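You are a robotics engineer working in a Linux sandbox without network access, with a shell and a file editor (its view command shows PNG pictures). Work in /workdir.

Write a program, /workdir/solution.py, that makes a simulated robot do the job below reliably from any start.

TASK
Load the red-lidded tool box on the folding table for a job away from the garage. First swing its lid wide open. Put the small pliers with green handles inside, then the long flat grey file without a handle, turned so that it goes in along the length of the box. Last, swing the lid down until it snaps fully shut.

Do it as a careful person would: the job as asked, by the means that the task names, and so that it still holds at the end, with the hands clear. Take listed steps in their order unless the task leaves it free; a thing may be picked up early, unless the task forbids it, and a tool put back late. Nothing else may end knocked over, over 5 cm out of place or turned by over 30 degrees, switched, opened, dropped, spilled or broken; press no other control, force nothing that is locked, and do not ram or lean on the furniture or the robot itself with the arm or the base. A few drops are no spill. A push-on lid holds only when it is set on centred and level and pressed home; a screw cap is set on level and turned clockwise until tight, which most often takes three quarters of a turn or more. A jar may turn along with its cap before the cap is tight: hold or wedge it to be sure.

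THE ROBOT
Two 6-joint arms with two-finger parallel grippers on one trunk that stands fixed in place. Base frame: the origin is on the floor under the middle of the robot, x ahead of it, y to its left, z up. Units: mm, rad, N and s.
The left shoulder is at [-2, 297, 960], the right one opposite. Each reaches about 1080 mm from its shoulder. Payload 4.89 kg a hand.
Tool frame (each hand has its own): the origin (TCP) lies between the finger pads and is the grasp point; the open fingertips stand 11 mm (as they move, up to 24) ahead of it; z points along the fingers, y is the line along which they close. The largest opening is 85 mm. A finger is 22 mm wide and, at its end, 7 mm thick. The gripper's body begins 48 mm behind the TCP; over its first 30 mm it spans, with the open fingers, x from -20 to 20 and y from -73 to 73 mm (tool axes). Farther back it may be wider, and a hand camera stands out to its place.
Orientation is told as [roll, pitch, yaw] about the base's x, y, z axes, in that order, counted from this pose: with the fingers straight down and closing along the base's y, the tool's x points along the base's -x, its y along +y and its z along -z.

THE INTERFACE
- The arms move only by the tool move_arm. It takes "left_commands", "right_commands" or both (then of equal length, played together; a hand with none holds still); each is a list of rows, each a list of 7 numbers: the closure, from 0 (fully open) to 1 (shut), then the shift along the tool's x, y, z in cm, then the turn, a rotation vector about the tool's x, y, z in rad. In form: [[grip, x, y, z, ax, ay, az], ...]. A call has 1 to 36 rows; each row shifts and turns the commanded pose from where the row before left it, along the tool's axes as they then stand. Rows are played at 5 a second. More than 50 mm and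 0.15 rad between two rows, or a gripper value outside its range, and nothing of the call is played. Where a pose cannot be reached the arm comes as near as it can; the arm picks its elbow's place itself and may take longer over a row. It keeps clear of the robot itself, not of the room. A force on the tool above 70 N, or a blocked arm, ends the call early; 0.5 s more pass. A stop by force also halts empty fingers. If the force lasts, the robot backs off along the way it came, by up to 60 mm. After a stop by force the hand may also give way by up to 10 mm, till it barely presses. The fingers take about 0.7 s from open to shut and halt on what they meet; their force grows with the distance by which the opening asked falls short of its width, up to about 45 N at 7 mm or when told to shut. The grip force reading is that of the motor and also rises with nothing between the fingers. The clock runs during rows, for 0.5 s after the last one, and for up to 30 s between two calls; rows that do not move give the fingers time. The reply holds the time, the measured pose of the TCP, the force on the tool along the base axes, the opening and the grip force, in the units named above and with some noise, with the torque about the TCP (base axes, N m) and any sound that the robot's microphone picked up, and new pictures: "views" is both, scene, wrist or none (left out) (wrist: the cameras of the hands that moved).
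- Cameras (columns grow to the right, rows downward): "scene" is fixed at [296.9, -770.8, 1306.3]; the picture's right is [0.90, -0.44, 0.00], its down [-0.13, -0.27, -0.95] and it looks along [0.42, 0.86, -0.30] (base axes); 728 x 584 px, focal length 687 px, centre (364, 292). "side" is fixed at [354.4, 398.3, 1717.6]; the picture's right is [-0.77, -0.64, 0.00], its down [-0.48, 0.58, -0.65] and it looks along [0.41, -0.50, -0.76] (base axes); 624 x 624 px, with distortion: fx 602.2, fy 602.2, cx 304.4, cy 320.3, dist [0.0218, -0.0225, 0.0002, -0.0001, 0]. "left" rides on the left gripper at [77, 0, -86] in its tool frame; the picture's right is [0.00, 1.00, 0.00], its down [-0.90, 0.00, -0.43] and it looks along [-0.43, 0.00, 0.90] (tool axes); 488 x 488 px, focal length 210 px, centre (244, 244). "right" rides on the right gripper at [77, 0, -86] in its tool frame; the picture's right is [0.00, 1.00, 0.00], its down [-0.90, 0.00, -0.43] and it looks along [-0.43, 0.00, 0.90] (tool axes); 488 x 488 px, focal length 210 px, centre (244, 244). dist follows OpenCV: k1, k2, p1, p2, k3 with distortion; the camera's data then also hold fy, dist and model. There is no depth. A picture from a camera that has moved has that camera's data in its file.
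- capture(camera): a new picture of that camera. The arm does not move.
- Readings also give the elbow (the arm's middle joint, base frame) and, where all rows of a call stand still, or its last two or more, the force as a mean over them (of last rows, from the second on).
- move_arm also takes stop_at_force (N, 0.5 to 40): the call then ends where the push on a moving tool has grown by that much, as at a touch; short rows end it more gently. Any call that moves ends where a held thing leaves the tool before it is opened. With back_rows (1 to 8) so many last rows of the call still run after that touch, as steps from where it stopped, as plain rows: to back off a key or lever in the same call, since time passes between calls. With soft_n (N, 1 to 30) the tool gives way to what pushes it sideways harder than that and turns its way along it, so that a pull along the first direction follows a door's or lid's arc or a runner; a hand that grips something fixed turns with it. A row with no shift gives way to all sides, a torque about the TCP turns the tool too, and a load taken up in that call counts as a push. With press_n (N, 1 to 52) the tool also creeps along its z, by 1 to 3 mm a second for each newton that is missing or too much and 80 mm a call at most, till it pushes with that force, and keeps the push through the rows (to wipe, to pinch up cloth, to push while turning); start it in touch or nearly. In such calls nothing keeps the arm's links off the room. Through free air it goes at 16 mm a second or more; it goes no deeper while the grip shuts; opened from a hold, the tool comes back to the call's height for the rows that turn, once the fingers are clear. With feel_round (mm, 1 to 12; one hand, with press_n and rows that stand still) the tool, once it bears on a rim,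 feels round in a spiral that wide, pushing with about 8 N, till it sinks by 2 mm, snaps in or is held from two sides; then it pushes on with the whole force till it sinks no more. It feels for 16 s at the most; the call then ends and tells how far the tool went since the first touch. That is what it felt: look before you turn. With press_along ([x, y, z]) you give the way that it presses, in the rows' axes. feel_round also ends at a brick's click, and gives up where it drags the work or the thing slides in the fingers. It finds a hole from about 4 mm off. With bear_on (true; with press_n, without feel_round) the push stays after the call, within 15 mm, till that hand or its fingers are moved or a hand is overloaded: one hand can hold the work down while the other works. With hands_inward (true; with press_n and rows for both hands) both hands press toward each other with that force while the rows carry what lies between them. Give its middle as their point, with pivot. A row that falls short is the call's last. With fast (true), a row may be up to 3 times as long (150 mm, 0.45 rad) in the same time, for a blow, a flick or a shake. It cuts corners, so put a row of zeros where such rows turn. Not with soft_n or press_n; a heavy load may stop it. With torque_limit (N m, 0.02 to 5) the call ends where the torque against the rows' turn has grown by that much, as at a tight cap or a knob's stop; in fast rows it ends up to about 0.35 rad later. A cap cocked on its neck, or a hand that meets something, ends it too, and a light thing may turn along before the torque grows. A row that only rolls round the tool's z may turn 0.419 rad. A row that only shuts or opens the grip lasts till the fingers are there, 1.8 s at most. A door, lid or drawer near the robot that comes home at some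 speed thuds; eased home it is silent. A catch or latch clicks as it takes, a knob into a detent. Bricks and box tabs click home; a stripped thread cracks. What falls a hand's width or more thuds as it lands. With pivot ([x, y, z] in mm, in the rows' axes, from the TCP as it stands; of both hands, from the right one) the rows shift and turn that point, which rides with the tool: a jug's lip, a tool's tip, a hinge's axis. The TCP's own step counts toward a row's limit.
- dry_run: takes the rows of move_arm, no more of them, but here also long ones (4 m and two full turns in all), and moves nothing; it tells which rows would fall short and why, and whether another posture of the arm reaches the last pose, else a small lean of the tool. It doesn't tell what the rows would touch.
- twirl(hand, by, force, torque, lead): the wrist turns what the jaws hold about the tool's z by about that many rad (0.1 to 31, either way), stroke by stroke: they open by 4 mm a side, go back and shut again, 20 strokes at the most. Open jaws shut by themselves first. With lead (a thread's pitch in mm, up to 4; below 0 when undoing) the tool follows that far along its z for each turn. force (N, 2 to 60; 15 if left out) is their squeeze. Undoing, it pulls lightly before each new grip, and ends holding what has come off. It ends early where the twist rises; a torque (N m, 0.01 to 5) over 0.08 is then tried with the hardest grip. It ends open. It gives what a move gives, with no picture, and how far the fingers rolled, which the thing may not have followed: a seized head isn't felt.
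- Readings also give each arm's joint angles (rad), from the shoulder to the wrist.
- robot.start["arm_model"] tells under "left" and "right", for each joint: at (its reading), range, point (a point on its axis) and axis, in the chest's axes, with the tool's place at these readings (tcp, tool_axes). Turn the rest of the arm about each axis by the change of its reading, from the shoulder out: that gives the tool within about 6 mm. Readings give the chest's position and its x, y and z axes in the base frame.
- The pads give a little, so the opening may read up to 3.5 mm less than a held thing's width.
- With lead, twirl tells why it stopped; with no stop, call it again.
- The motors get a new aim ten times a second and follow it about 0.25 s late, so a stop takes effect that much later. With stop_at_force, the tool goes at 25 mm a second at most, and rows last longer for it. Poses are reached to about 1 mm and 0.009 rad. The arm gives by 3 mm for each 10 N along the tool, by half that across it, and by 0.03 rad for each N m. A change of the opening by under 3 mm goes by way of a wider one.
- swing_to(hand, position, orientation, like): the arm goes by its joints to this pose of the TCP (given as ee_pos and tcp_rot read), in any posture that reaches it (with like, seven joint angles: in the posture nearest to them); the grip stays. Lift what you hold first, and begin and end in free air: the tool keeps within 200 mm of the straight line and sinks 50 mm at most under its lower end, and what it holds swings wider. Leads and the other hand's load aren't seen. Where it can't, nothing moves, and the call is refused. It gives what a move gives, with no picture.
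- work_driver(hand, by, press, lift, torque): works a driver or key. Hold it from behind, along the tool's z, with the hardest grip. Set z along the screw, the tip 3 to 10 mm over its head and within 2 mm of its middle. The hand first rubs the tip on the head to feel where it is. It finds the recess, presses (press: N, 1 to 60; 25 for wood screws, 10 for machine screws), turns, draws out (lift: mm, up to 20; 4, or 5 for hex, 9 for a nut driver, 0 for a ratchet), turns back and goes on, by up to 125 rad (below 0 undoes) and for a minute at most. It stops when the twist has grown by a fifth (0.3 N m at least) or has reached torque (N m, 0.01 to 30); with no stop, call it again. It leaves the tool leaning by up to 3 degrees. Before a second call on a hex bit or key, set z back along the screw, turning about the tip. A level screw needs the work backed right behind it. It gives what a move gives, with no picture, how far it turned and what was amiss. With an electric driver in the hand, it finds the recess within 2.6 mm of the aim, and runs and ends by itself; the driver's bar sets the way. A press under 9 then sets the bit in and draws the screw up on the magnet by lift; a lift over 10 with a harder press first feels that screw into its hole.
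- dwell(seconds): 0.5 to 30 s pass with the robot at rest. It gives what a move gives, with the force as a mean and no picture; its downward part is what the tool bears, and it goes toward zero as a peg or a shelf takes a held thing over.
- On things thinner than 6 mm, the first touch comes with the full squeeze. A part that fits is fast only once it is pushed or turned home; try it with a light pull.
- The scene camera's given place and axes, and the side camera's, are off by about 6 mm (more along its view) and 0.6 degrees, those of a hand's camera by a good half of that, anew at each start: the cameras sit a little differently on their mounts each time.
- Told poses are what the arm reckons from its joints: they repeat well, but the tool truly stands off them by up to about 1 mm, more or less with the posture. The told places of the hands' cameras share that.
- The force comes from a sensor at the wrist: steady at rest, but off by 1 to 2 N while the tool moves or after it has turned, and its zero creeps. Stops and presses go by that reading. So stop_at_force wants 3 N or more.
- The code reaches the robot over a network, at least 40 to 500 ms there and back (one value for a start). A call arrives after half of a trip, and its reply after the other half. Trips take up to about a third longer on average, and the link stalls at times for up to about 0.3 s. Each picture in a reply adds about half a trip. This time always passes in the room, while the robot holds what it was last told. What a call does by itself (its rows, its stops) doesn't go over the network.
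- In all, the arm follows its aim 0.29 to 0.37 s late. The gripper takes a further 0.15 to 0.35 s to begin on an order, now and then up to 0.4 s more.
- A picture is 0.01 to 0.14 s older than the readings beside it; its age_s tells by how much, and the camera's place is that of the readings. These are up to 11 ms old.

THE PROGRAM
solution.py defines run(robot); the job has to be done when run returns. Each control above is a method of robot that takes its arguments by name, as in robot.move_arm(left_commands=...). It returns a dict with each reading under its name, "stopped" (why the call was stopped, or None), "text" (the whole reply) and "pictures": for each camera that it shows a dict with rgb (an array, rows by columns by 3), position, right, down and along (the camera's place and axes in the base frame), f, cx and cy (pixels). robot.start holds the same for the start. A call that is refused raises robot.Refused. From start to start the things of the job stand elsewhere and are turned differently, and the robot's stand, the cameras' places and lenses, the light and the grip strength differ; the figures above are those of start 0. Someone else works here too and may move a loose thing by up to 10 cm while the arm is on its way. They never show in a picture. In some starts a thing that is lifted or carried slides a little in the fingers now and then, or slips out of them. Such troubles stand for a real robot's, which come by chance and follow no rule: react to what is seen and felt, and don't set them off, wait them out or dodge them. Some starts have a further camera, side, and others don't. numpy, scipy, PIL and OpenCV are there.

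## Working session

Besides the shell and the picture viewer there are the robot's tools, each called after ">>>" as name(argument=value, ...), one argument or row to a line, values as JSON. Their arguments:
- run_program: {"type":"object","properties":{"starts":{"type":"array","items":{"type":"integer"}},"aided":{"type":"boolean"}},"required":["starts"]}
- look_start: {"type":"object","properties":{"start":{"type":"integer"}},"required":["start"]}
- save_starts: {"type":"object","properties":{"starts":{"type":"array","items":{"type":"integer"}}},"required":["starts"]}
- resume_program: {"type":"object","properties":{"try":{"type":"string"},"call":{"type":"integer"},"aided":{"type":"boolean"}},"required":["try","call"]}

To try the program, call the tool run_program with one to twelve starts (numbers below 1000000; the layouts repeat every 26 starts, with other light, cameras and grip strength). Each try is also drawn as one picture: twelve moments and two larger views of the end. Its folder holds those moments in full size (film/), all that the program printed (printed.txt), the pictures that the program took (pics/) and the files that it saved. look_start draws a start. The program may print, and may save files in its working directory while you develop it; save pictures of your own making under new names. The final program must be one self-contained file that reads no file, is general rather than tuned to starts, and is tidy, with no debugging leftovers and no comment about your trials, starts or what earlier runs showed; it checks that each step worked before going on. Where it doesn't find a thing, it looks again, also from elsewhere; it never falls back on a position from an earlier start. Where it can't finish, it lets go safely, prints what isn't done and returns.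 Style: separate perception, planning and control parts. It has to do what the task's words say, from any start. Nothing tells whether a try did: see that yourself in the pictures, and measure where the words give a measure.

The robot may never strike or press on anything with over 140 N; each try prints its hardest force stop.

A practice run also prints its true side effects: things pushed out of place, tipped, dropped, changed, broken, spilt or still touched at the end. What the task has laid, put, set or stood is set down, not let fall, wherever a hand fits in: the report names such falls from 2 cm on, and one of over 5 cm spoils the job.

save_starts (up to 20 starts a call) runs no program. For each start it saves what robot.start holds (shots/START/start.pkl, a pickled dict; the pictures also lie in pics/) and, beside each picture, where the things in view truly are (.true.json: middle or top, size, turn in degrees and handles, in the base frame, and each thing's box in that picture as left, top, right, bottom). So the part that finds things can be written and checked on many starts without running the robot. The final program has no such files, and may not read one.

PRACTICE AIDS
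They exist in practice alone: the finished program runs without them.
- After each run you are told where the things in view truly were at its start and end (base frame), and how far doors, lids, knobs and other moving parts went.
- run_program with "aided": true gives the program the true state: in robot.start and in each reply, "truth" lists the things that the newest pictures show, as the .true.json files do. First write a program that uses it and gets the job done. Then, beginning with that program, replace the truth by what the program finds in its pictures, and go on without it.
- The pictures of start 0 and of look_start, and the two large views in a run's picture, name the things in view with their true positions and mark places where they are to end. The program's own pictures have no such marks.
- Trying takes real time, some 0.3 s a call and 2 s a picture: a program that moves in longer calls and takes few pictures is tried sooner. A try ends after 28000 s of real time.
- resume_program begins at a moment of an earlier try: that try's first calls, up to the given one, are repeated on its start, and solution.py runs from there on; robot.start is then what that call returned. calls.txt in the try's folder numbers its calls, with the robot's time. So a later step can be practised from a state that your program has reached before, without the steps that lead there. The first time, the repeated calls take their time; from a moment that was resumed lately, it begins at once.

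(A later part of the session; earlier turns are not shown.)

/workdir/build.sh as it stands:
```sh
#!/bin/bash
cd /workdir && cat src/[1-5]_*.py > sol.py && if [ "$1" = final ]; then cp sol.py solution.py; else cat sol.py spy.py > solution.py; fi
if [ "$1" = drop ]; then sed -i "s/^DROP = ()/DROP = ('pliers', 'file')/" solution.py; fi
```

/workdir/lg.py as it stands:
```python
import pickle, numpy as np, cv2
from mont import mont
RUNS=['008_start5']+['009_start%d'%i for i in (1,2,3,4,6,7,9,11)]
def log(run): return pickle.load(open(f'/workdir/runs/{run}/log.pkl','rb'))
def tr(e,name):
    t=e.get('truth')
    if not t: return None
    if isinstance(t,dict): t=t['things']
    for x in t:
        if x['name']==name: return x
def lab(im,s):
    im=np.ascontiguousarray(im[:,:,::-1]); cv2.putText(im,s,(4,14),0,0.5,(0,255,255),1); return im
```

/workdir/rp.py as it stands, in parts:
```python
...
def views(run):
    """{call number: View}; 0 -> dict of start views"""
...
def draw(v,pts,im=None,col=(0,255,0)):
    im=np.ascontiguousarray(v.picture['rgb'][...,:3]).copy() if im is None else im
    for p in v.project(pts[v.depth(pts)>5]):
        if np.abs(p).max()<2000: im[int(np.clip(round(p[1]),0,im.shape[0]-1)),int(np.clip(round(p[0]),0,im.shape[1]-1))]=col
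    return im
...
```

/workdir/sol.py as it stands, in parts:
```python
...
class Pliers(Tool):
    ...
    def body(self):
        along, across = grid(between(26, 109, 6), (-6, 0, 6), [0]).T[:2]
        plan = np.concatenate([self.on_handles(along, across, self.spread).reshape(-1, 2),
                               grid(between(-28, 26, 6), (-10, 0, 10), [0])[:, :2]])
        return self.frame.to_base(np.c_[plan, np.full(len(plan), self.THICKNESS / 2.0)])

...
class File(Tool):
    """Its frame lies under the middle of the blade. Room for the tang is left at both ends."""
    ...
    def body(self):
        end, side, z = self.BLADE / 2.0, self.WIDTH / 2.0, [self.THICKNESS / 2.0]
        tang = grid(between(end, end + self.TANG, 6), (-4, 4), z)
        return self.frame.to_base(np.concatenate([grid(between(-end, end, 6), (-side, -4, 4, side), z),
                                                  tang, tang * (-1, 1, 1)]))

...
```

```bash
cd /workdir && cat src/3_planning.py src/4_control.py
```

```text
# ======================================================================================
# Planning
# ======================================================================================

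CARRY_HEIGHT = Box.RIM + 36.0
LEAST_CLEARANCE = 4.0
GOOD_CLEARANCE = 12.0
MOST_HEADING = 135.0
STAND_OFF = 80.0
SEARCH_SPOTS = ((-140.0, 220.0), (-180.0, 0.0), (-140.0, -220.0), (-60.0, 380.0), (0.0, 0.0))


def rotation_vector(matrix):
    return Rotation.from_matrix(matrix).as_rotvec()


def path(start, poses, step, turn_step):
    """Poses in small steps along straight lines. The heading never swings through the back."""
    steps = [start]
    for goal in poses:
        last = steps[-1]
        lean = about("z", -last.heading) @ last.axes
        tilt = rotation_vector(lean.T @ about("z", -goal.heading) @ goal.axes)
        shift, swing = goal.position - last.position, goal.heading - last.heading
        count = max(np.linalg.norm(shift) / step, (np.linalg.norm(tilt) + abs(np.radians(swing))) / turn_step, 1.0)
        for share in np.linspace(0.0, 1.0, int(np.ceil(count)) + 1)[1:]:
            axes = about("z", last.heading + share * swing) @ lean @ turn(share * tilt)
            steps.append(Pose(last.position + share * shift, axes))
    return steps


def viewpoint(box, spot, pitch=0.0):
    """A pose to look from, at a spot in the box's frame."""
    return Pose(box.frame.to_base(spot), tool_axes(box.yaw, pitch))


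def viewpoint_over(box, point):
    """A pose that looks down on a point from in front of the open lid; in the box, on its whole floor."""
    x, y, _ = box.frame.to_local(point)
    return viewpoint(box, (-15.0, y, 200.0) if box.holds(point) else (min(x - 20.0, -60.0), y, 265.0))


def tab_grip(box, angle):
    """The pose that pinches the lid's tab by its ends: level at first, then tipping with the lid."""
    axes = tool_axes(box.yaw, 90.0 - max(angle - 60.0, 0.0))
    tab = replace(box, lid=angle).lid_frame.to_base(Box.TAB)
    return Pose(tab - axes @ (7.8, 0.0, tip_reach(Box.TAB_WIDTH) - 2.8), axes)


def stand_off(grip):
    """A pose behind a grip on the tab. It dips a little, as the arm cannot draw a level hand far in."""
    return Pose(grip.position, grip.axes @ about("y", 10.0)).backed(STAND_OFF)


def lid_angles(start, goal):
    """The angles through which the lid is swung, in finer steps near its catch."""
    angles = np.r_[0.0, 0.5, 1.0, 2.0, 4.0, np.arange(6.0, Box.LID_STOP, 4.0)]
    passed = angles[(angles - start) * (angles - goal) < 0.0]
    return [*(passed if goal > start else passed[::-1]), goal]


def standing_pose(point, opening, heading, pitch=0.0, roll=0.0):
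    """The pose of a hand that stands on its fingertips, to either side of a point."""
    axes = tool_axes(heading, pitch, roll)
    rise = (opening / 2.0 + 7.0) * abs(np.sin(np.radians(roll)))
    return Pose(point + rise * UP - axes @ (11.0 * np.sign(pitch), 0.0, tip_reach(opening)), axes)


def hover_over(box, pose):
    """A pose drawn up till the fingertips are above the rim: straight in the box, else along the fingers."""
    rise = max(box.table + CARRY_HEIGHT + tip_reach(0.0) - pose.position[2], 0.0)
    return pose.shifted(rise * UP) if box.holds(pose.position) else pose.backed(rise / -pose.axes[2, 2])


def approach_clearance(box, pose, opening):
    """How near the hand comes to the box on its way down to a standing pose."""
    if abs(pose.heading) > MOST_HEADING:
        return -np.inf
    rises = np.linspace(0.0, 0.85, 6)[:, None, None] * (hover_over(box, pose).position - pose.position)
    return box.clearance(pose.to_base(hand_shell(opening)) + rises, box.holds(pose.position))


def footprints(pose, tool):
    """Points that the fingertips sweep as they come down round a tool and close."""
    aside = between(tool.WIDTH / 2.0 + 3.0, tool.OPENING / 2.0 + 8.0, 2.0)
    return pose.to_base(grid(between(-12.0, 12.0, 3.0), np.r_[-aside, aside], [tip_reach(tool.OPENING)]))


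def crowding(clearance):
    return max(GOOD_CLEARANCE - clearance, 0.0) / 4.0


@dataclass(frozen=True)
class Grasp:
    hold: Hold
    pose: Pose
    cost: float

    def is_like(self, other):
        return (np.linalg.norm(self.pose.position - other.pose.position) < 8.0
                and abs(self.pose.heading - other.pose.heading) < 20.0)

    def offset_to(self, tool):
        """The sideways shift and the turn from this grasp's hold to the nearest hold of a tool."""
        hold = min(tool.holds(), key=lambda other: np.linalg.norm(other.point - self.hold.point))
        across = about("z", hold.direction)[:, 1]
        twist = wrap(2.0 * (hold.direction - self.hold.direction)) / 2.0
        return across * (across @ (hold.point - self.hold.point)), twist


def plan_grasps(tool, box, clutter, failed=(), clearance=LEAST_CLEARANCE):
    """The ways to grasp a tool that keep the hand off the box, the best first."""
    grasps = []
    for hold, flip, (pitch, roll) in itertools.product(tool.holds(), (0.0, 180.0), tool.LEANS):
        pose = standing_pose(hold.point, tool.OPENING, hold.direction + flip, pitch, roll)
        room = approach_clearance(box, pose, tool.OPENING)
        if room >= clearance:
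            grasp = Grasp(hold, pose, hold.cost + abs(pitch) / 12.0 + abs(roll) / 4.0 + abs(pose.heading) / 300.0
                          + crowding(room) + 8.0 * clutter.at(footprints(pose, tool)))
            grasps.append(replace(grasp, cost=grasp.cost + 1.5 * sum(map(grasp.is_like, failed))))
    return sorted(grasps, key=lambda grasp: grasp.cost)


def freeing_shift(tool, box, clutter):
    """The best level shift that lets the hand fit round a tool that is too near a wall; or None."""
    options = []
    for slant in (0.0, -40.0, 40.0):
        for distance in np.arange(10.0, 91.0, 5.0):
            moved = tool.shifted(distance * about("z", slant) @ box.off_wall(tool.middle))
            grasps = plan_grasps(moved, box, clutter, clearance=GOOD_CLEARANCE - 2.0)
            if grasps:
                cost = distance / 30.0 + 8.0 * clutter.at(moved.body) + grasps[0].cost / 2.0
                options.append((cost, moved.middle - tool.middle))
                break
    return min(options, key=lambda option: option[0])[1] if options else None


def plan_presses(tool, box, shift):
    """The poses to press on a tool with both fingertips and drag it by a shift, the best first."""
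    options = []
    pitches, asides = (-32.0, -24.0, 10.0, 20.0, 30.0), (0.0, tool.WIDTH / 2.0 - 5.0)
    for hold, side, pitch, aside in itertools.product(tool.holds(), (-90.0, 90.0), pitches, asides):
        point = hold.point + tool.THICKNESS * UP + aside * box.off_wall(tool.middle)
        pose = standing_pose(point, tool.STRADDLE, hold.direction + side, pitch)
        room = min(approach_clearance(box, end, tool.STRADDLE) for end in (pose, pose.shifted(shift)))
        if room > 0.0:
            options.append((hold.cost + abs(pitch) / 20.0 + aside / 5.0 + crowding(room), pose))
    return [pose for _, pose in sorted(options, key=lambda option: option[0])]


@dataclass(frozen=True)
class Placement:
    """A tool laid in the box, and the pose of the hand that holds it there."""
    tool: Tool
    pose: Pose
    cost: float


def plan_placements(tool, grasp, box, contents):
    """The ways to lay a grasped tool along the box's floor, clear of its contents, the best first."""
    taken = cKDTree(np.concatenate([other.body[:, :2] for other in contents])) if contents else None
    placements = []
    for yaw, y in itertools.product((box.yaw - 90.0, box.yaw + 90.0), np.arange(-120.0, 121.0, 15.0)):
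        spin = about("z", yaw - tool.yaw)
        options = []
        for x in np.arange(-36.0, 37.0, 4.0):
            spot = box.frame.to_base([x, y, box.FLOOR])
            pose = Pose(spot + spin @ (grasp.pose.position - grasp.hold.point), spin @ grasp.pose.axes)
            origin = spot + spin @ (tool.frame.position - grasp.hold.point)
            laid = replace(tool, x=origin[0], y=origin[1], level=origin[2], yaw=yaw)
            if abs(pose.heading) > MOST_HEADING or box.clearance(laid.body, True) < GOOD_CLEARANCE:
                continue
            room = box.clearance(pose.to_base(hand_shell(tool.OPENING)), True)
            if room < LEAST_CLEARANCE:
                continue
            if taken is None:  # The first tool goes to the back and leaves the front free.
                gap = box.frame.to_local(laid.middle)[0] / 3.0
            else:
                gap = taken.query(np.concatenate([laid.body, footprints(pose, tool)])[:, :2])[0].min()
            travel = np.linalg.norm(spot - grasp.hold.point) / 150.0 + abs(pose.heading - grasp.pose.heading) / 60.0
            options.append(Placement(laid, pose, travel + crowding(room) + crowding(gap)))
        placements += sorted(options, key=lambda option: option.cost)[:1]
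    return sorted(placements, key=lambda placement: placement.cost)


def plan_carry(tool, grasp, placement, box):
    """The poses from a grasp up past the box's wall and across to above a placement."""
    top, over_box = hover_over(box, grasp.pose), hover_over(box, placement.pose)
    rise = top.position - grasp.pose.position
    if not box.holds(tool.middle):
        room = min(box.clearance(tool.body + share * rise, False) for share in np.linspace(0.3, 0.8, 6))
        top = top.shifted(np.clip(1.5 * (GOOD_CLEARANCE + 3.0 - room), 0.0, 40.0) * box.off_wall(tool.middle))
    halfway = Pose((top.position + over_box.position) / 2.0, over_box.axes)
    return [grasp.pose.shifted(rise / 8.0), top, halfway, over_box]


# ======================================================================================
# Control
# ======================================================================================

class Setback(Exception):
    """A step did not come off."""


class Slip(Setback):
    """A held thing has left the fingers."""


class Hand:
    """An arm with its gripper and camera. Both hands share one record of the newest readings."""
    MOST_ROWS = 36
    TURN_STEP = 0.13
    FREE_STEP, LOADED_STEP, TOUCH_STEP = 40.0, 25.0, 3.0
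    GUARD_FORCE = 7.0

    def __init__(self, robot, readings, side):
        self.robot, self.readings, self.side = robot, readings, side
        self.mount = Mount()
        self.closure = 0.0
        self.heard_click = False
        self.shoulder = np.array(readings["arm_model"][side]["point"][0][:2])
        self.rest = Pose(np.array([380.0, 380.0 * np.sign(self.shoulder[1]), 1250.0]), tool_axes())

    @property
    def pose(self):
        axes = Rotation.from_euler("xyz", self.readings[f"{self.side}_tcp_rot"]).as_matrix() @ tool_axes()
        return Pose(np.array(self.readings[f"{self.side}_ee_pos"], float), axes)

    @property
    def opening(self):
        return self.readings[f"{self.side}_opening"]

    def is_at(self, pose, within):
        return (np.linalg.norm(self.pose.position - pose.position) < within
                and np.linalg.norm(rotation_vector(self.pose.axes.T @ pose.axes)) < within / 150.0)

    def grips(self, width):
        return self.closure > 1.0 - width / FULL_OPENING and abs(self.opening - width) < 3.0

    def rows(self, poses, step, turn_step=TURN_STEP):
        steps = path(self.pose, poses, step, turn_step)
        return [[self.closure, *(last.to_local(goal.position) / 10.0).tolist(),
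                 *rotation_vector(last.axes.T @ goal.axes).tolist()] for last, goal in zip(steps, steps[1:])]

    def still_rows(self, count):
        return [[self.closure] + [0.0] * 6] * count

    def ask(self, control, **arguments):
        try:
            return control(**arguments)
        except self.robot.Refused as refusal:
            raise Setback(f"the robot refused a call ({refusal})") from refusal

    def play(self, rows, **options):
        """Play rows, and tell whether the hand met something on the way."""
        for first in range(0, len(rows), self.MOST_ROWS):
            commands = {f"{self.side}_commands": rows[first:first + self.MOST_ROWS]}
            reply = self.ask(self.robot.move_arm, **commands, views="none", **options)
            self.readings.update(reply)
            self.heard_click |= "click" in reply["text"]
            if reply["stopped"] and "held thing left" in reply["stopped"]:
                raise Slip(f"what the {self.side} hand held has left its fingers")
            if reply["stopped"]:
                return True
        return False

    def can_reach(self, *poses):
        reply = self.ask(self.robot.dry_run, **{f"{self.side}_commands": self.rows(poses, 150.0, 0.8)})
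        return "would fall short" not in reply["text"]

    def move(self, *poses, opening=None, step=FREE_STEP, **options):
        """Go through poses where nothing should be in the way."""
        if opening is not None:
            self.closure = 1.0 - opening / FULL_OPENING
        for way in (poses, poses[-1:]):
            if self.play(self.rows(way, step) + self.still_rows(1), **options):
                raise Setback(f"the {self.side} hand met something on its way")
            if self.is_at(poses[-1], 6.0):
                return
        raise Setback(f"the {self.side} hand did not get where it should")

    def follow(self, poses):
        """Go through poses with a hinged thing in the fingers, in one go, so that no strain adds up."""
        if self.play(self.rows(poses, 20.0) + self.still_rows(1)):
            raise Setback(f"the {self.side} hand met something on its way")

    def creep(self, pose):
        """Go to a pose close by other things, slowly and ready to stop."""
        self.move(pose, step=10.0, stop_at_force=self.GUARD_FORCE)

    def touch(self, pose, force):
        """Go toward a pose, and tell whether the hand met something with that force."""
        return self.play(self.rows([pose], self.TOUCH_STEP), stop_at_force=force)

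    def drag(self, shift, force):
        """Slide by a level shift, pressing down all the way."""
        down = (self.pose.axes.T @ -UP).tolist()
        self.play(self.rows([self.pose.shifted(shift)], 4.0) + self.still_rows(1), press_n=force, press_along=down)

    def set_opening(self, opening):
        self.closure = 1.0 - opening / FULL_OPENING
        self.play(self.still_rows(4))

    def view(self, picture):
        view = View(picture, self.mount, self.pose, self.opening)
        if self.opening > FULL_OPENING - 1.0:
            self.mount.calibrate(view)
        return view

    def look(self):
        return self.view(self.ask(self.robot.capture, camera=self.side)["pictures"][self.side])

    def look_from(self, pose):
        self.move(pose, opening=FULL_OPENING)
        return self.look()

    def park(self):
        if not self.is_at(self.rest, 20.0):
            self.move(self.rest)
```

```bash
cd /workdir && cat src/5_job.py && cat spy.py && ./build.sh
```

```text
# ======================================================================================
# The job
# ======================================================================================

class Job:
    """The steps of the job. Each one checks its result, and may be run again after a setback."""
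    LOOKOUTS = (Pose(np.array([450.0, -150.0, 1280.0]), tool_axes(0.0, 20.0)),
                Pose(np.array([450.0, -350.0, 1280.0]), tool_axes(-35.0, 25.0)),
                Pose(np.array([480.0, 0.0, 1280.0]), tool_axes(35.0, 25.0)))

    def __init__(self, robot):
        readings = dict(robot.start)
        self.hands = {side: Hand(robot, readings, side) for side in ("left", "right")}
        self.lid_hand = self.hands["right"]
        self.first_views = [self.hands[name].view(picture) if name in self.hands else View(picture)
                            for name, picture in robot.start["pictures"].items()]
        self.box = None
        self.failed_grasps = []
        # By the kind of tool:
        self.begun, self.lifted, self.laid = set(), set(), set()
        self.last_seen, self.contents, self.falls_short = {}, {}, {}
        self.tries_inside = dict.fromkeys(FINDERS, 5)

    def use(self, hand):
        """That hand, with the other one out of its way."""
        for other in self.hands.values():
            if other is not hand:
                other.park()
        return hand

    # ---- the box -----------------------------------------------------------------------

    @property
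    def lid_is_open(self):
        return self.box is not None and self.box.lid == Box.LID_STOP

    @property
    def before_tab(self):
        return stand_off(tab_grip(self.box, self.box.lid))

    def locate_box(self):
        views, self.first_views = self.first_views, []
        box = find_box(views)
        for lookout in self.LOOKOUTS:
            if box is None:
                views.append(self.use(self.hands["right"]).look_from(lookout))
                box = find_box(views)
        if box is not None:
            self.lid_hand = hand = self.use(self.hands["left" if box.y > 0.0 else "right"])
            above = hand.look_from(viewpoint(box, (-170.0, 0.0, 400.0)))
            box = find_box(views + [above])
        if box is not None:
            aslant = hand.look_from(viewpoint(box, (-200.0, 0.0, 250.0), 45.0))
            box, agreement = fit_box([above, aslant], box, (15, 15, 15, 5, 0.01))
        if box is not None and agreement > 0.55:
            close = hand.look_from(stand_off(tab_grip(box, 0.0)))
            box, agreement = fit_box([close], box, (4, 4, 4, 1, 0.001))
        if box is None or agreement < 0.7:
            raise Setback("the box is not to be seen clearly")
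        self.box = replace(box, lid=0.0)
        for kind in FINDERS:
            tool = find_tool(kind, above, box, False, box.frame.position, 450.0)
            if tool is not None:
                self.last_seen[kind] = tool.middle

    def check_box(self, pose, tolerance):
        """Look at the box from a pose, and follow it if it has moved by more than the tolerance."""
        seen = measure_box(self.use(self.lid_hand).look_from(pose), self.box)
        if seen is None:
            raise Setback("the box is not to be seen clearly")
        has_moved = seen.distance_from(self.box) > tolerance
        self.box = seen if has_moved else replace(self.box, lid=seen.lid)
        return has_moved

    def check_from_afar(self):
        return self.check_box(viewpoint(self.box, (-130.0, 0.0, 400.0), 45.0), 15.0)

    def check_from_tab(self):
        self.check_box(self.before_tab, 0.0)

    def swing_lid(self, goal):
        """Pinch the lid's tab, swing it to an angle, let go and stand off."""
        hand = self.lid_hand
        self.check_from_tab()
        try:
            hand.creep(tab_grip(self.box, self.box.lid))
            hand.set_opening(Box.TAB_WIDTH - 15.0)
            if not hand.grips(Box.TAB_WIDTH):
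                raise Setback("the fingers do not hold the lid's tab")
            hand.heard_click = False
            hand.follow([tab_grip(self.box, angle) for angle in lid_angles(self.box.lid, goal)])
            if goal <= 0.0 and not hand.heard_click:
                hand.touch(tab_grip(self.box, -3.0), 15.0)
        finally:
            hand.set_opening(FULL_OPENING)
            hand.move(stand_off(hand.pose))

    def open_lid(self):
        if not self.lid_hand.is_at(self.before_tab, 10.0):
            self.check_from_afar()
        if not self.lid_is_open:
            self.swing_lid(Box.LID_STOP - 3.0)
            self.box = replace(self.box, lid=Box.LID_STOP)
            self.check_from_tab()
        if not self.lid_is_open:
            raise Setback(f"the lid stands at {self.box.lid:.0f} degrees")

    def shut_lid(self):
        hand = self.lid_hand
        self.check_from_afar()
        hand.heard_click = False
        if self.box.lid > 5.0:
            self.swing_lid(0.0)
            self.box = replace(self.box, lid=0.0)
        if not hand.heard_click:
            self.press_lid()
        self.check_from_tab()
        if self.box.lid > (1.5 if hand.heard_click else 0.6):
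            raise Setback("the lid has not snapped shut")

    def press_lid(self):
        """Press on the front of a lid that rests on its catch."""
        hand, aslant = self.lid_hand, viewpoint(self.box, (-200.0, 0.0, 250.0), 45.0)
        top = self.box.lid_frame.to_base(Box.LID_MIDDLE + (-75.0, 0.0, Box.LID_HALF[2]))
        pose = standing_pose(top, 0.0, self.box.yaw)
        hand.move(aslant, pose.backed(50.0), opening=0.0)
        hand.touch(pose.backed(-20.0), 20.0)
        hand.move(pose.backed(50.0), aslant)

    # ---- the tools ---------------------------------------------------------------------

    def stow(self, kind):
        """Lay a tool in the box and see it there. One that has slipped in is picked up and laid anew."""
        if kind in self.begun:
            if self.check_from_afar():
                self.check_from_tab()
            if not self.lid_is_open:
                self.open_lid()
        self.begun.add(kind)
        for _ in range(5):
            hand, view, tool = self.search(kind)
            if kind in self.contents:
                if kind in self.laid:
                    return
                if not self.tries_inside[kind]:
                    print(f"Not laid by hand, but left in the box after a slip: the {kind.NAME}.")
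                    return
                self.tries_inside[kind] -= 1
            clutter = Clutter(view, self.box, tool, self.contents_but(tool))
            grasps = plan_grasps(tool, self.box, clutter, self.failed_grasps)
            if grasps:
                self.transfer(hand, tool, *self.choose_way(hand, tool, grasps))
            else:
                self.drag_clear(hand, tool, clutter)
        raise Setback(f"still no {kind.NAME} laid in the box")

    def hand_for(self, kind, point):
        """The hand that needs to stretch least to bring a tool from a point into the box."""
        leeway = Box.HALF[1] - 20.0 - kind(0.0, 0.0, 0.0, 0.0).half_length
        goal = self.box.frame.to_base([0.0, np.clip(self.box.frame.to_local(point)[1], -leeway, leeway), 0.0])

        def stretch(hand):
            return max(np.linalg.norm(end[:2] - hand.shoulder) for end in (point, goal))

        return min(self.hands.values(), key=lambda hand: (hand is self.falls_short.get(kind), stretch(hand)))

    def search(self, kind):
        """Look down from one place after another, till a tool is seen from right above it."""
        spots = [self.box.frame.to_base([*spot, 0.0]) for spot in SEARCH_SPOTS]
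        if kind in self.last_seen:
            spots.insert(0, self.last_seen[kind])
        for _ in range(2 * len(SEARCH_SPOTS)):
            if not spots:
                break
            spot = spots.pop(0)
            hand, pose = self.use(self.hand_for(kind, spot)), viewpoint_over(self.box, spot)
            if not hand.can_reach(pose):
                continue
            view = hand.look_from(pose)
            tool = self.make_out(kind, view, spot)
            if tool is None:
                continue
            self.note(tool)
            if np.linalg.norm(viewpoint_over(self.box, tool.middle).position - pose.position) < 70.0:
                return hand, view, tool
            spots.insert(0, tool.middle)
        raise Setback(f"no {kind.NAME} to be seen")

    def make_out(self, kind, view, spot):
        """A tool as a view shows it: in the box, if it has been lifted, or else on the table round a spot."""
        tool = None
        if kind in self.lifted:
            tool = find_tool(kind, view, self.box, True, self.box.frame.position, 180.0)
        return tool or find_tool(kind, view, self.box, False, spot, 300.0)

    def note(self, tool):
        """Keep in mind where a tool lies."""
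        self.last_seen[type(tool)] = tool.middle
        self.contents.pop(type(tool), None)
        if self.box.holds(tool.middle):
            self.contents[type(tool)] = tool

    def contents_but(self, tool):
        return [other for kind, other in self.contents.items() if kind is not type(tool)]

    def choose_way(self, hand, tool, grasps):
        """The best grasp and placement that the hand can reach."""
        for grasp in grasps[:6]:
            approach = [hover_over(self.box, grasp.pose), grasp.pose]
            if hand.can_reach(*approach):
                for placement in plan_placements(tool, grasp, self.box, self.contents_but(tool))[:4]:
                    if hand.can_reach(*approach, *plan_carry(tool, grasp, placement, self.box), placement.pose):
                        return grasp, placement
        self.falls_short[type(tool)] = hand
        raise Setback(f"the {hand.side} hand cannot bring the {tool.NAME} to the box")

    def drag_clear(self, hand, tool, clutter):
        """Draw a tool away from the box's wall with the fingertips, till the hand fits round it."""
        shift = freeing_shift(tool, self.box, clutter)
        presses = [] if shift is None else plan_presses(tool, self.box, shift)[:8]
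        press = next((pose for pose in presses
                      if hand.can_reach(hover_over(self.box, pose), pose, pose.shifted(shift))), None)
        if press is None:
            self.falls_short[type(tool)] = hand
            raise Setback(f"no way for the {hand.side} hand to get at the {tool.NAME}")
        top = hover_over(self.box, press)
        hand.move(top, opening=tool.STRADDLE)
        try:
            hand.creep(press.backed(15.0))
            if not hand.touch(press.backed(-8.0), 5.0):
                raise Setback(f"the fingertips did not meet the {tool.NAME}")
            hand.drag(shift, 8.0)
            self.note(tool.shifted(shift))
        finally:
            hand.move(hand.pose.shifted((top.position - press.position) / 6.0), top, step=hand.LOADED_STEP)

    def transfer(self, hand, tool, grasp, placement):
        """Pick a tool up and lay it down in the box."""
        kind = type(tool)
        hand.move(hover_over(self.box, grasp.pose), opening=tool.OPENING)
        try:
            self.take(hand, tool, grasp)
            self.lifted.add(kind)
            self.laid.discard(kind)
            self.contents.pop(kind, None)
            self.carry(hand, tool, grasp, placement)
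            self.laid.add(kind)
            self.note(placement.tool)
        finally:
            self.let_go(hand, tool)

    def take(self, hand, tool, grasp):
        """Come down round a tool till the fingertips touch the ground, and close on it."""
        self.failed_grasps.append(grasp)
        hand.creep(grasp.pose.backed(24.0))
        pose = grasp.pose if self.box.holds(tool.middle) else self.aim_anew(hand, tool, grasp)
        hand.move(pose.backed(16.0))
        if not hand.touch(pose.backed(-6.0), 5.0):
            raise Setback("the fingertips did not meet the ground")
        hand.move(hand.pose.shifted(1.5 * UP))
        hand.set_opening(0.0)
        if not hand.grips(tool.WIDTH):
            raise Setback(f"the fingers closed to {hand.opening:.0f} mm, so not on the {tool.NAME}")
        self.failed_grasps.pop()

    def aim_anew(self, hand, tool, grasp):
        """The grasp's pose after a look from close above the table, if the tool still lies there."""
        seen = find_tool(type(tool), hand.look(), self.box, False, tool.middle, 110.0, strictness=0.7)
        if seen is None:
            raise Setback(f"no {tool.NAME} to be seen under the hand")
        self.note(seen)
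        shift, twist = grasp.offset_to(seen)
        if np.linalg.norm(seen.middle - tool.middle) > 14.0 or np.linalg.norm(shift) > 7.0 or abs(twist) > 8.0:
            raise Setback(f"the hand is no longer over the {tool.NAME}")
        return grasp.pose.shifted(shift)

    def carry(self, hand, tool, grasp, placement):
        """Carry a held tool to its place. Where that fails, and it is still held, put it back."""
        lifted, top, *across = plan_carry(tool, grasp, placement, self.box)
        try:
            hand.move(lifted, step=8.0)
            hand.move(top, *across, step=hand.LOADED_STEP)
            self.set_down(hand, tool, placement.pose)
        except Setback:
            if hand.grips(tool.WIDTH):
                hand.move(hover_over(self.box, hand.pose), top, step=hand.LOADED_STEP)
                self.set_down(hand, tool, grasp.pose)
            raise
        finally:
            self.last_seen[type(tool)] = hand.pose.position

    def set_down(self, hand, tool, pose):
        """Lower a held tool till it bears. One that hangs askew is pressed flat."""
        if not hand.grips(tool.WIDTH):
            raise Setback(f"the hand no longer holds the {tool.NAME}")
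        hand.play(hand.rows([pose.shifted(20.0 * UP)], 10.0), stop_at_force=hand.GUARD_FORCE)
        for force in (4.0, 9.0):
            try:
                hand.touch(pose.shifted(-6.0 * UP), force)
            except Slip:
                print(f"The {tool.NAME} left the fingers while being set down.")
            height = hand.pose.position[2] - pose.position[2]
            if height < 4.0 or not hand.grips(tool.WIDTH):
                break
        if height > 20.0:
            raise Setback(f"something is in the way of the {tool.NAME}")

    def let_go(self, hand, tool):
        """Open the fingers and rise. A tool that is still held up is first lowered onto what lies below."""
        height = hand.pose.position[2] - tip_reach(tool.WIDTH) - self.box.table
        if hand.grips(tool.WIDTH) and height > 30.0:
            hand.touch(hand.pose.shifted(-height * UP), hand.GUARD_FORCE)
        hand.set_opening(tool.WIDTH + 9.0)
        hand.move(hover_over(self.box, hand.pose), step=hand.LOADED_STEP)


def attempt(name, step, tries):
    """Run a step till it comes off, and tell whether it did."""
    for _ in range(tries):
        try:
            step()
            return True
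        except Setback as trouble:
            print(f"Trying to {name}: {trouble}.")
    return False


def run(robot):
    job = Job(robot)
    # Each step has a name, what it needs to begin, what it does and how often it is tried.
    steps = [("find the box", lambda: True, job.locate_box, 3),
             ("open the lid", lambda: job.box is not None, job.open_lid, 4),
             ("lay the pliers in the box", lambda: job.lid_is_open, lambda: job.stow(Pliers), 10),
             ("lay the file in the box", lambda: Pliers in job.contents, lambda: job.stow(File), 10),
             ("shut the lid", lambda: File in job.contents, job.shut_lid, 4)]
    not_done = [name for name, is_ready, step, tries in steps if not (is_ready() and attempt(name, step, tries))]
    for hand in job.hands.values():
        attempt(f"park the {hand.side} hand", hand.park, 2)
    print("Not done: " + ", ".join(not_done) + "." if not_done else "The box is loaded and shut.")


DROP = ()
_run = run
def run(robot):
    import pickle, traceback, sys
    calls = []
    out = open('log.txt', 'w')
    class Spy:
        start = robot.start
        Refused = robot.Refused
        def __getattr__(self, name):
            def call(**kw):
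                who = '/'.join(f.name for f in traceback.extract_stack()[:-1] if f.name not in ('run', 'attempt', '<lambda>', '<module>', 'play', 'ask', 'call', '_run_module_as_main', '_run_code', 'move', 'look'))[-70:]
                try:
                    r = getattr(robot, name)(**kw)
                except robot.Refused as e:
                    calls.append((name, kw, 'REFUSED ' + str(e))); print(len(calls), who, 'REFUSED', e, file=out); raise
                calls.append((name, kw, dict(r)))
                side = next((k[:-9] for k in kw if k.endswith('_commands')), None)
                if name == 'move_arm':
                    print(len(calls), who, f"t={r['clock']} {side[0]} n={len(kw[side+'_commands'])} p={r[side+'_ee_pos']} F={r[side+'_force']} o={r[side+'_opening']}", (r['stopped'] or '')[:90], [l for l in r['text'].split('\n') if 'heard' in l] or '', file=out)
                else:
                    print(len(calls), who, name, r['text'][:200].replace('\n', ' | ') if name == 'dry_run' else '', file=out)
                return r
            return call
    global find_tool, measure_box
    np.set_printoptions(suppress=True, precision=1)
    def truth(name):
        t = calls[-1][2].get('truth')
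        t = t['things'] if isinstance(t, dict) else t
        return next((x for x in t or [] if x['name'] == name), None)
    def find_tool(kind, view, box, inside, near, radius, strictness=1.0):
        tool, q = FINDERS[kind][0](view, box, inside, near, radius); least = round(strictness * FINDERS[kind][1], 2)
        t = truth('small pliers' if kind is Pliers else 'flat file')
        err = ''
        if t and tool:
            d = (tool.frame.position - t['centre']) @ about('z', t['yaw']) - ((-40, -4.5, 0) if kind is Pliers else (-25, 0, 0))
            err = f"err {d[:2]} {wrap(2 * (tool.yaw - t['yaw'])) / 2:.1f}"
        print(f"   SEE {kind.NAME} in={inside} q={q:.2f}/{least}", tool and (tool.middle[:2], round(tool.yaw)), err, file=out)
        return tool if q > least and box.holds(tool.middle) == inside else None
    _measure = measure_box
    def measure_box(view, last):
        b = _measure(view, last)
        t, l = truth('tool box'), truth('tool box lid')
        err = ''
        if b and t and l:
            T = Box((t['centre'][0] + l['pivot'][0] - 105.5) / 2, (t['centre'][1] + l['pivot'][1]) / 2, 740, t['yaw'] + 90, l['now'])
            tab = lambda x: x.lid_frame.to_base(Box.TAB)
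            err = f"err {b.numbers - T.numbers} tab {tab(b) - tab(T)} | old {(last.numbers - T.numbers)[:4]} tab {tab(replace(last, lid=T.lid)) - tab(T)}"
        print('   BOX', b and b.numbers, err, file=out)
        return b
    if DROP:
        rng = np.random.default_rng(int(abs(robot.start['left_ee_pos'][0] * 1000)))
        _carry, dropped = Job.carry, set()
        def carry(self, hand, tool, grasp, placement):
            if type(tool) in dropped or tool.NAME not in DROP:
                return _carry(self, hand, tool, grasp, placement)
            dropped.add(type(tool))
            lifted, top, *across = plan_carry(tool, grasp, placement, self.box)
            off = np.array([rng.uniform(-75, -35) - self.box.frame.to_local(placement.tool.middle)[0], rng.uniform(-15, 15), 0])
            end = Pose(across[-1].position + off, about('z', rng.uniform(-8, 8)) @ across[-1].axes)
            try:
                hand.move(lifted, step=8.0)
                hand.move(top, across[0], end, step=hand.LOADED_STEP)
                hand.set_opening(tool.WIDTH + 9)
            finally:
                self.last_seen[type(tool)] = hand.pose.position
            raise Setback('TEST DROP')
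        Job.carry = carry
    try:
        _run(Spy())
    finally:
        out.close()
        pickle.dump((dict(robot.start), calls), open('calls.pkl', 'wb'))
```

>>> run_program(
  starts=[67,64,65,72],
  aided=true,
)

```text
start 67: the program ran to its end; ended at 557 s after 357 calls; force stops 0; side effects: none; picture: runs/019_start67/film.png
truly, at the start (base frame, mm): tool box lid middle [760.0, -180.0, 907.0], turned to -0.0 degrees (shut 0.0, open 105.0); small pliers middle [672.0, 113.0, 746.0], turned 113.0 degrees; tool box middle [761.0, -180.0, 801.0], turned -87.0 degrees; flat file middle [631.0, 10.0, 742.0], turned -91.0 degrees
truly, at the end (base frame, mm): tool box lid middle [935.0, -172.0, 957.0], turned to 105.0 degrees (shut 0.0, open 105.0); small pliers middle [786.0, -130.0, 750.0], turned 93.0 degrees; tool box middle [761.0, -180.0, 802.0], turned -87.0 degrees; flat file middle [631.0, 9.0, 742.0], turned -90.0 degrees
truly, parts that move: tool box lid turns from 0 (shut) to 105 (open) degrees: -0 at the start, -0 to 105 on the way, 105 at the end; small pliers handle turns from 0 (shut) to -28 (open) degrees: 0 at the start, -0.3 to 0 on the way, -0 at the end; grinding disc turns from 0 (shut) to 360 (open) degrees: -0 at the start, -0 to -0 on the way, -0 at the end; locking pliers lever turns from 0 (shut) to -25 (open) degrees: -0 at the start, -0 to -0 on the way, -0 at the end; circlip pliers handle turns from 0 (shut) to -28 (open) degrees: -0 at the start, -0 to -0 on the way, -0 at the end
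Trying to lay the file in the box: no file to be seen.
Trying to lay the file in the box: no file to be seen.
Trying to lay the file in the box: no file to be seen.
Trying to lay the file in the box: no file to be seen.
Trying to lay the file in the box: no file to be seen.
Trying to lay the file in the box: no file to be seen.
Trying to lay the file in the box: no file to be seen.
Trying to lay the file in the box: no file to be seen.
Trying to lay the file in the box: no file to be seen.
Trying to lay the file in the box: no file to be seen.
Not done: lay the file in the box, shut the lid.

start 64: the program ran to its end; ended at 158 s after 70 calls; force stops 0; side effects: none; picture: runs/019_start64/film.png
truly, at the start (base frame, mm): tool box lid middle [773.0, -152.0, 907.0], turned to -0.0 degrees (shut 0.0, open 105.0); small pliers middle [672.0, 113.0, 746.0], turned 113.0 degrees; tool box middle [775.0, -152.0, 802.0], turned -90.0 degrees; flat file middle [579.0, 47.0, 742.0], turned -95.0 degrees
truly, at the end (base frame, mm): tool box lid middle [776.0, -153.0, 907.0], turned to -0.0 degrees (shut 0.0, open 105.0); small pliers middle [806.0, -103.0, 751.0], turned 90.0 degrees; tool box middle [777.0, -153.0, 802.0], turned -90.0 degrees; flat file middle [760.0, -163.0, 747.0], turned -91.0 degrees
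truly, parts that move: tool box lid turns from 0 (shut) to 105 (open) degrees: -0 at the start, -0 to 105 on the way, -0 at the end; small pliers handle turns from 0 (shut) to -28 (open) degrees: 0 at the start, -0.6 to 0 on the way, -0.6 at the end; circlip pliers handle turns from 0 (shut) to -28 (open) degrees: -0 at the start, -0 to -0 on the way, -0 at the end; grinding disc turns from 0 (shut) to 360 (open) degrees: -0 at the start, -0 to -0 on the way, -0 at the end; locking pliers lever turns from 0 (shut) to -25 (open) degrees: -0 at the start, -0 to -0 on the way, -0 at the end
The box is loaded and shut.

start 65: the program ran to its end; ended at 180 s after 72 calls; force stops 0; side effects: none; picture: runs/019_start65/film.png
truly, at the start (base frame, mm): tool box lid middle [773.0, -103.0, 907.0], turned to -0.0 degrees (shut 0.0, open 105.0); small pliers middle [672.0, 163.0, 746.0], turned 113.0 degrees; tool box middle [775.0, -103.0, 802.0], turned -90.0 degrees; flat file middle [582.0, -53.0, 742.0], turned -87.0 degrees
truly, at the end (base frame, mm): tool box lid middle [775.0, -103.0, 907.0], turned to -0.0 degrees (shut 0.0, open 105.0); small pliers middle [805.0, -54.0, 751.0], turned 90.0 degrees; tool box middle [777.0, -103.0, 802.0], turned -90.0 degrees; flat file middle [758.0, -128.0, 747.0], turned -90.0 degrees
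truly, parts that move: tool box lid turns from 0 (shut) to 105 (open) degrees: -0 at the start, -0 to 105 on the way, -0 at the end; small pliers handle turns from 0 (shut) to -28 (open) degrees: 0 at the start, -1.8 to 0 on the way, -1.8 at the end; circlip pliers handle turns from 0 (shut) to -28 (open) degrees: -0 at the start, -0 to -0 on the way, -0 at the end; grinding disc turns from 0 (shut) to 360 (open) degrees: -0 at the start, -0 to -0 on the way, -0 at the end; locking pliers lever turns from 0 (shut) to -25 (open) degrees: -0 at the start, -0 to -0 on the way, -0 at the end
The box is loaded and shut.

start 72: the program ran to its end; ended at 158 s after 72 calls; force stops 0; side effects: none; picture: runs/019_start72/film.png
truly, at the start (base frame, mm): tool box lid middle [773.0, -103.0, 907.0], turned to -0.0 degrees (shut 0.0, open 105.0); small pliers middle [672.0, 163.0, 746.0], turned 113.0 degrees; tool box middle [775.0, -103.0, 802.0], turned -90.0 degrees; flat file middle [588.0, 22.0, 742.0], turned -92.0 degrees
truly, at the end (base frame, mm): tool box lid middle [775.0, -104.0, 907.0], turned to -0.0 degrees (shut 0.0, open 105.0); small pliers middle [805.0, -56.0, 751.0], turned 90.0 degrees; tool box middle [777.0, -104.0, 802.0], turned -90.0 degrees; flat file middle [758.0, -128.0, 747.0], turned -90.0 degrees
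truly, parts that move: tool box lid turns from 0 (shut) to 105 (open) degrees: -0 at the start, -0 to 105 on the way, -0 at the end; small pliers handle turns from 0 (shut) to -28 (open) degrees: 0 at the start, -1.6 to 0 on the way, -1.1 at the end; circlip pliers handle turns from 0 (shut) to -28 (open) degrees: -0 at the start, -0 to -0 on the way, -0 at the end; grinding disc turns from 0 (shut) to 360 (open) degrees: -0 at the start, -0 to -0 on the way, -0 at the end; locking pliers lever turns from 0 (shut) to -25 (open) degrees: -0 at the start, -0 to -0 on the way, -0 at the end
The box is loaded and shut.
```

```bash
cd /workdir && grep -n "SEE" runs/019_start67/log.txt | head -40; for s in 64 65 72; do echo == $s; grep "SEE" runs/019_start$s/log.txt; done
```

```text
8:   SEE pliers in=False q=0.87/0.35 (array([667.4, 136.3]), 113) err [-2.8 -0.1] -0.3
9:   SEE file in=False q=0.89/0.6 (array([631.7,  28. ]), 89) err [7.  0.4] 0.1
24:   SEE pliers in=False q=0.81/0.35 (array([666. , 138.3]), 113) err [-0.4 -0.1] 0.2
30:   SEE pliers in=False q=0.87/0.24 (array([664.4, 140.7]), 113) err [2.4 0.2] 0.5
45:   SEE pliers in=True q=0.87/0.35 (array([ 789.4, -102.8]), 92) err [1.  0.4] -0.6
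49:   SEE file in=False q=0.63/0.6 (array([533. , 116.9]), 90) err [-82.9 -98. ] 0.4
53:   SEE file in=False q=0.66/0.6 (array([630.6,  32. ]), 90) err [ 2.  -0.4] -0.2
57:   SEE file in=False q=0.64/0.6 (array([535.1,  33.8]), 89) err [  0.2 -95.9] -0.8
61:   SEE file in=False q=0.64/0.6 (array([630.9,  32. ]), 90) err [ 2.  -0.1] 0.1
65:   SEE file in=False q=0.64/0.6 (array([535.4,  33.3]), 89) err [  0.7 -95.6] -0.8
69:   SEE file in=False q=0.64/0.6 (array([630.1,  32.5]), 89) err [ 1.5 -0.9] -0.8
73:   SEE file in=False q=0.67/0.6 (array([536.9, 121.8]), 89) err [-87.8 -94.1] -0.8
77:   SEE file in=False q=0.67/0.6 (array([630.2,  32.5]), 89) err [ 1.5 -0.8] -0.5
81:   SEE file in=False q=0.67/0.6 (array([536.5, 121.3]), 89) err [-87.3 -94.5] -0.8
85:   SEE file in=False q=0.67/0.6 (array([630.3,  33. ]), 90) err [ 1.  -0.7] -0.2
92:   SEE file in=False q=0.66/0.6 (array([536. , 122.4]), 89) err [-88.4 -95. ] -0.8
96:   SEE file in=False q=0.66/0.6 (array([628.9,  32.5]), 88) err [ 1.5 -2.1] -1.7
100:   SEE file in=False q=0.64/0.6 (array([535.6, 122.9]), 89) err [-88.9 -95.4] -0.8
104:   SEE file in=False q=0.67/0.6 (array([630.8,  32.5]), 90) err [ 1.5 -0.2] 0.1
108:   SEE file in=False q=0.65/0.6 (array([535.1,  56.4]), 89) err [-22.4 -95.9] -0.8
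112:   SEE file in=False q=0.65/0.6 (array([629.2,  31.5]), 89) err [ 2.5 -1.8] -1.4
116:   SEE file in=False q=0.66/0.6 (array([535.2,  32.9]), 89) err [  1.1 -95.8] -0.8
120:   SEE file in=False q=0.65/0.6 (array([631.2,  32.5]), 89) err [1.5 0.2] -0.8
124:   SEE file in=False q=0.64/0.6 (array([536.1,  57.4]), 89) err [-23.4 -94.9] -0.8
128:   SEE file in=False q=0.64/0.6 (array([628.7,  33.1]), 88) err [ 0.9 -2.3] -2.3
135:   SEE file in=False q=0.64/0.6 (array([535.9, 123.4]), 89) err [-89.4 -95.1] -0.8
139:   SEE file in=False q=0.66/0.6 (array([630.1,  32.1]), 89) err [ 1.9 -0.9] -0.8
143:   SEE file in=False q=0.66/0.6 (array([535.4, 121.4]), 89) err [-87.4 -95.6] -0.8
147:   SEE file in=False q=0.66/0.6 (array([630.6,  33.1]), 90) err [ 0.9 -0.4] -0.2
151:   SEE file in=False q=0.64/0.6 (array([533.8, -25. ]), 89) err [ 59.  -97.2] -1.1
155:   SEE file in=False q=0.68/0.6 (array([629.3,  32.6]), 88) err [ 1.4 -1.7] -2.0
159:   SEE file in=False q=0.68/0.6 (array([535.6, 121.5]), 89) err [-87.5 -95.4] -0.8
163:   SEE file in=False q=0.68/0.6 (array([628.2,  33.7]), 88) err [ 0.3 -2.8] -2.0
167:   SEE file in=False q=0.67/0.6 (array([534.,  58.]), 89) err [-24. -97.] -1.1
171:   SEE file in=False q=0.65/0.6 (array([630.3,  31.6]), 89) err [ 2.4 -0.7] -0.8
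178:   SEE file in=False q=0.65/0.6 (array([536.5,  76.5]), 89) err [-42.5 -94.5] -0.8
182:   SEE file in=False q=0.65/0.6 (array([631. ,  32.6]), 90) err [ 1.4 -0. ] -0.2
186:   SEE file in=False q=0.66/0.6 (array([535.5,  34.5]), 89) err [ -0.5 -95.5] -0.8
190:   SEE file in=False q=0.64/0.6 (array([630.5,  31.6]), 90) err [ 2.4 -0.5] 0.1
194:   SEE file in=False q=0.64/0.6 (array([535.5,  34. ]), 89) err [  0.  -95.5] -0.8
== 64
   SEE pliers in=False q=0.89/0.35 (array([669.4, 139.9]), 113) err [-0.2 -4.1] 0.5
   SEE file in=False q=0.90/0.6 (array([585.,  72.]), 85) err [-0.5  3.8] 0.2
   SEE pliers in=False q=0.95/0.35 (array([667.1, 139.7]), 114) err [ 0.5 -2.6] 1.0
   SEE pliers in=False q=0.90/0.24 (array([666.8, 138.8]), 114) err [-0.2 -2. ] 1.1
   SEE pliers in=True q=0.85/0.35 (array([810.4, -77.7]), 89) err [ 1.3 -1.3] -0.5
   SEE file in=False q=0.87/0.6 (array([582.5,  71.2]), 85) err [0.5 1.3] 0.2
   SEE file in=False q=0.79/0.42 (array([580.6,  73.4]), 85) err [-1.4 -0.7] 0.2
   SEE file in=True q=0.86/0.6 (array([ 759.8, -139.9]), 90) err [0.9 1.4] 1.0
== 65
   SEE pliers in=False q=0.90/0.35 (array([666.8, 188. ]), 113) err [-1.  -0.4] -0.0
   SEE file in=False q=0.84/0.6 (array([580.5, -28.9]), 92) err [ 0.9 -0.3] -1.0
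   SEE pliers in=False q=0.95/0.35 (array([666.2, 189. ]), 114) err [ 0.2 -1.4] 0.9
   SEE pliers in=False q=0.94/0.24 (array([666.9, 189.3]), 113) err [ 0.3 -1.3] 0.2
   SEE pliers in=True q=0.87/0.35 (array([810.1, -28.1]), 89) err [-0.1 -0.8] -0.7
   SEE file in=False q=0.85/0.6 (array([580.4, -27.9]), 93) err [-0.1 -0.3] -0.1
   SEE file in=False q=0.87/0.42 (array([583.2, -29.3]), 92) err [1.4 2.4] -1.0
   SEE file in=True q=0.86/0.6 (array([ 757.9, -104.2]), 90) err [2.2 0.9] -0.1
== 72
   SEE pliers in=False q=0.88/0.35 (array([666.8, 186.6]), 113) err [-2.3  0.2] -0.1
   SEE file in=False q=0.88/0.6 (array([589.5,  44.2]), 88) err [2.8 0.7] 0.3
   SEE pliers in=False q=0.95/0.35 (array([667.5, 189.1]), 114) err [-0.2 -2.9] 1.1
   SEE pliers in=False q=0.95/0.24 (array([665.5, 190.6]), 114) err [ 2. -1.] 0.6
   SEE pliers in=True q=0.81/0.35 (array([810.2, -30.6]), 89) err [-0.5 -0.2] -1.3
   SEE file in=False q=0.87/0.6 (array([588.5,  45.2]), 88) err [ 1.8 -0.3] -0.1
   SEE file in=False q=0.77/0.42 (array([586.6,  48.8]), 87) err [-1.7 -2.4] -1.0
   SEE file in=True q=0.82/0.6 (array([ 758.3, -104. ]), 90) err [2.  1.3] 0.3
```

```bash
cd /workdir && sed -n 40,70p runs/019_start67/log.txt | cut -c1-200; cat mont.py; cat > t33.py <<'E'
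from rp import *
V=views('019_start67')
ks=[k for k in V if k and 'search' in V[k].who]
print(ks[:8])
ims=[]
for k in ks[1:6]:
    v=V[k]
    im=v.picture['rgb'][...,:3].copy()
    f=File(535,34,740,89); im=draw(v,f.body,im,(255,0,0))
    f=File(631,33,740,89); im=draw(v,f.body[::3],im,(0,255,0))
    ims.append(im)
from PIL import Image
Image.fromarray(np.vstack([np.hstack(ims[1:3]),np.hstack([V[k].picture['rgb'][...,:3] for k in ks[2:4]])])).resize((1464,1464),Image.LANCZOS).save('v/a.png')
E
python t33.py
```

```text
34 stow/transfer/let_go/set_opening t=80.4 r n=4 p=[775.2, -104.7, 774.1] F=[-0.5, 0.2, 0.1] o=21.2  
35 stow/transfer/let_go t=82.7 r n=7 p=[774.6, -104.8, 923.3] F=[0.2, -0.5, -0.7] o=21.2  
36 stow/search/can_reach dry_run every row is in reach
37 stow/search/look_from t=86.4 r n=13 p=[743.8, -105.5, 940.0] F=[-0.4, -0.4, 0.5] o=84.8  
38 stow/search/look_from capture 
   SEE pliers in=True q=0.87/0.35 (array([ 789.4, -102.8]), 92) err [1.  0.4] -0.6
39 stow/search/can_reach dry_run every row is in reach
40 stow/search/look_from t=89.5 r n=6 p=[611.0, 26.7, 1006.0] F=[-0.3, -0.8, 0.8] o=84.8  
41 stow/search/look_from capture 
   SEE file in=False q=0.63/0.6 (array([533. , 116.9]), 90) err [-82.9 -98. ] 0.4
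42 stow/search/can_reach dry_run every row is in reach
43 stow/search/look_from t=93.4 r n=5 p=[513.8, 116.2, 1004.9] F=[-0.4, -0.9, 1.1] o=84.8  
44 stow/search/look_from capture 
   SEE file in=False q=0.66/0.6 (array([630.6,  32. ]), 90) err [ 2.  -0.4] -0.2
45 stow/search/can_reach dry_run every row is in reach
46 stow/search/look_from t=97.7 r n=5 p=[610.7, 31.4, 1004.0] F=[-1.6, -0.2, 0.2] o=84.8  
47 stow/search/look_from capture 
   SEE file in=False q=0.64/0.6 (array([535.1,  33.8]), 89) err [  0.2 -95.9] -0.8
48 stow/search/can_reach dry_run every row is in reach
49 stow/search/look_from t=101.6 r n=4 p=[514.9, 32.6, 1005.6] F=[-0.6, -0.5, 0.5] o=84.8  
50 stow/search/look_from capture 
   SEE file in=False q=0.64/0.6 (array([630.9,  32. ]), 90) err [ 2.  -0.1] 0.1
51 stow/search/can_reach dry_run every row is in reach
52 stow/search/look_from t=105.5 r n=4 p=[610.8, 31.6, 1004.6] F=[-0.4, -0.7, 0.2] o=84.8  
53 stow/search/look_from capture 
   SEE file in=False q=0.64/0.6 (array([535.4,  33.3]), 89) err [  0.7 -95.6] -0.8
54 stow/search/can_reach dry_run every row is in reach
55 stow/search/look_from t=109.6 r n=4 p=[515.2, 32.8, 1003.9] F=[-0.5, -0.4, 0.7] o=84.8  
56 stow/search/look_from capture 
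   SEE file in=False q=0.64/0.6 (array([630.1,  32.5]), 89) err [ 1.5 -0.9] -0.8
57 stow/search/can_reach dry_run every row is in reach
import sys, cv2, numpy as np
def mont(imgs, cols, out, scale=1.0):
    imgs=[cv2.resize(i,None,fx=scale,fy=scale,interpolation=cv2.INTER_AREA if scale<1 else cv2.INTER_CUBIC) if scale!=1 else i for i in imgs]
    h=max(i.shape[0] for i in imgs); w=max(i.shape[1] for i in imgs)
    rows=(len(imgs)+cols-1)//cols
    M=np.zeros((rows*h,cols*w,3),np.uint8)
    for k,i in enumerate(imgs):
        M[(k//cols)*h:(k//cols)*h+i.shape[0],(k%cols)*w:(k%cols)*w+i.shape[1]]=i
    cv2.imwrite(out,M)
if __name__=='__main__':
    out=sys.argv[1]; cols=int(sys.argv[2]); sc=float(sys.argv[3])
    mont([cv2.imread(f) for f in sys.argv[4:]],cols,out,sc)
[19, 38, 41, 44, 47, 50, 53, 56]
```

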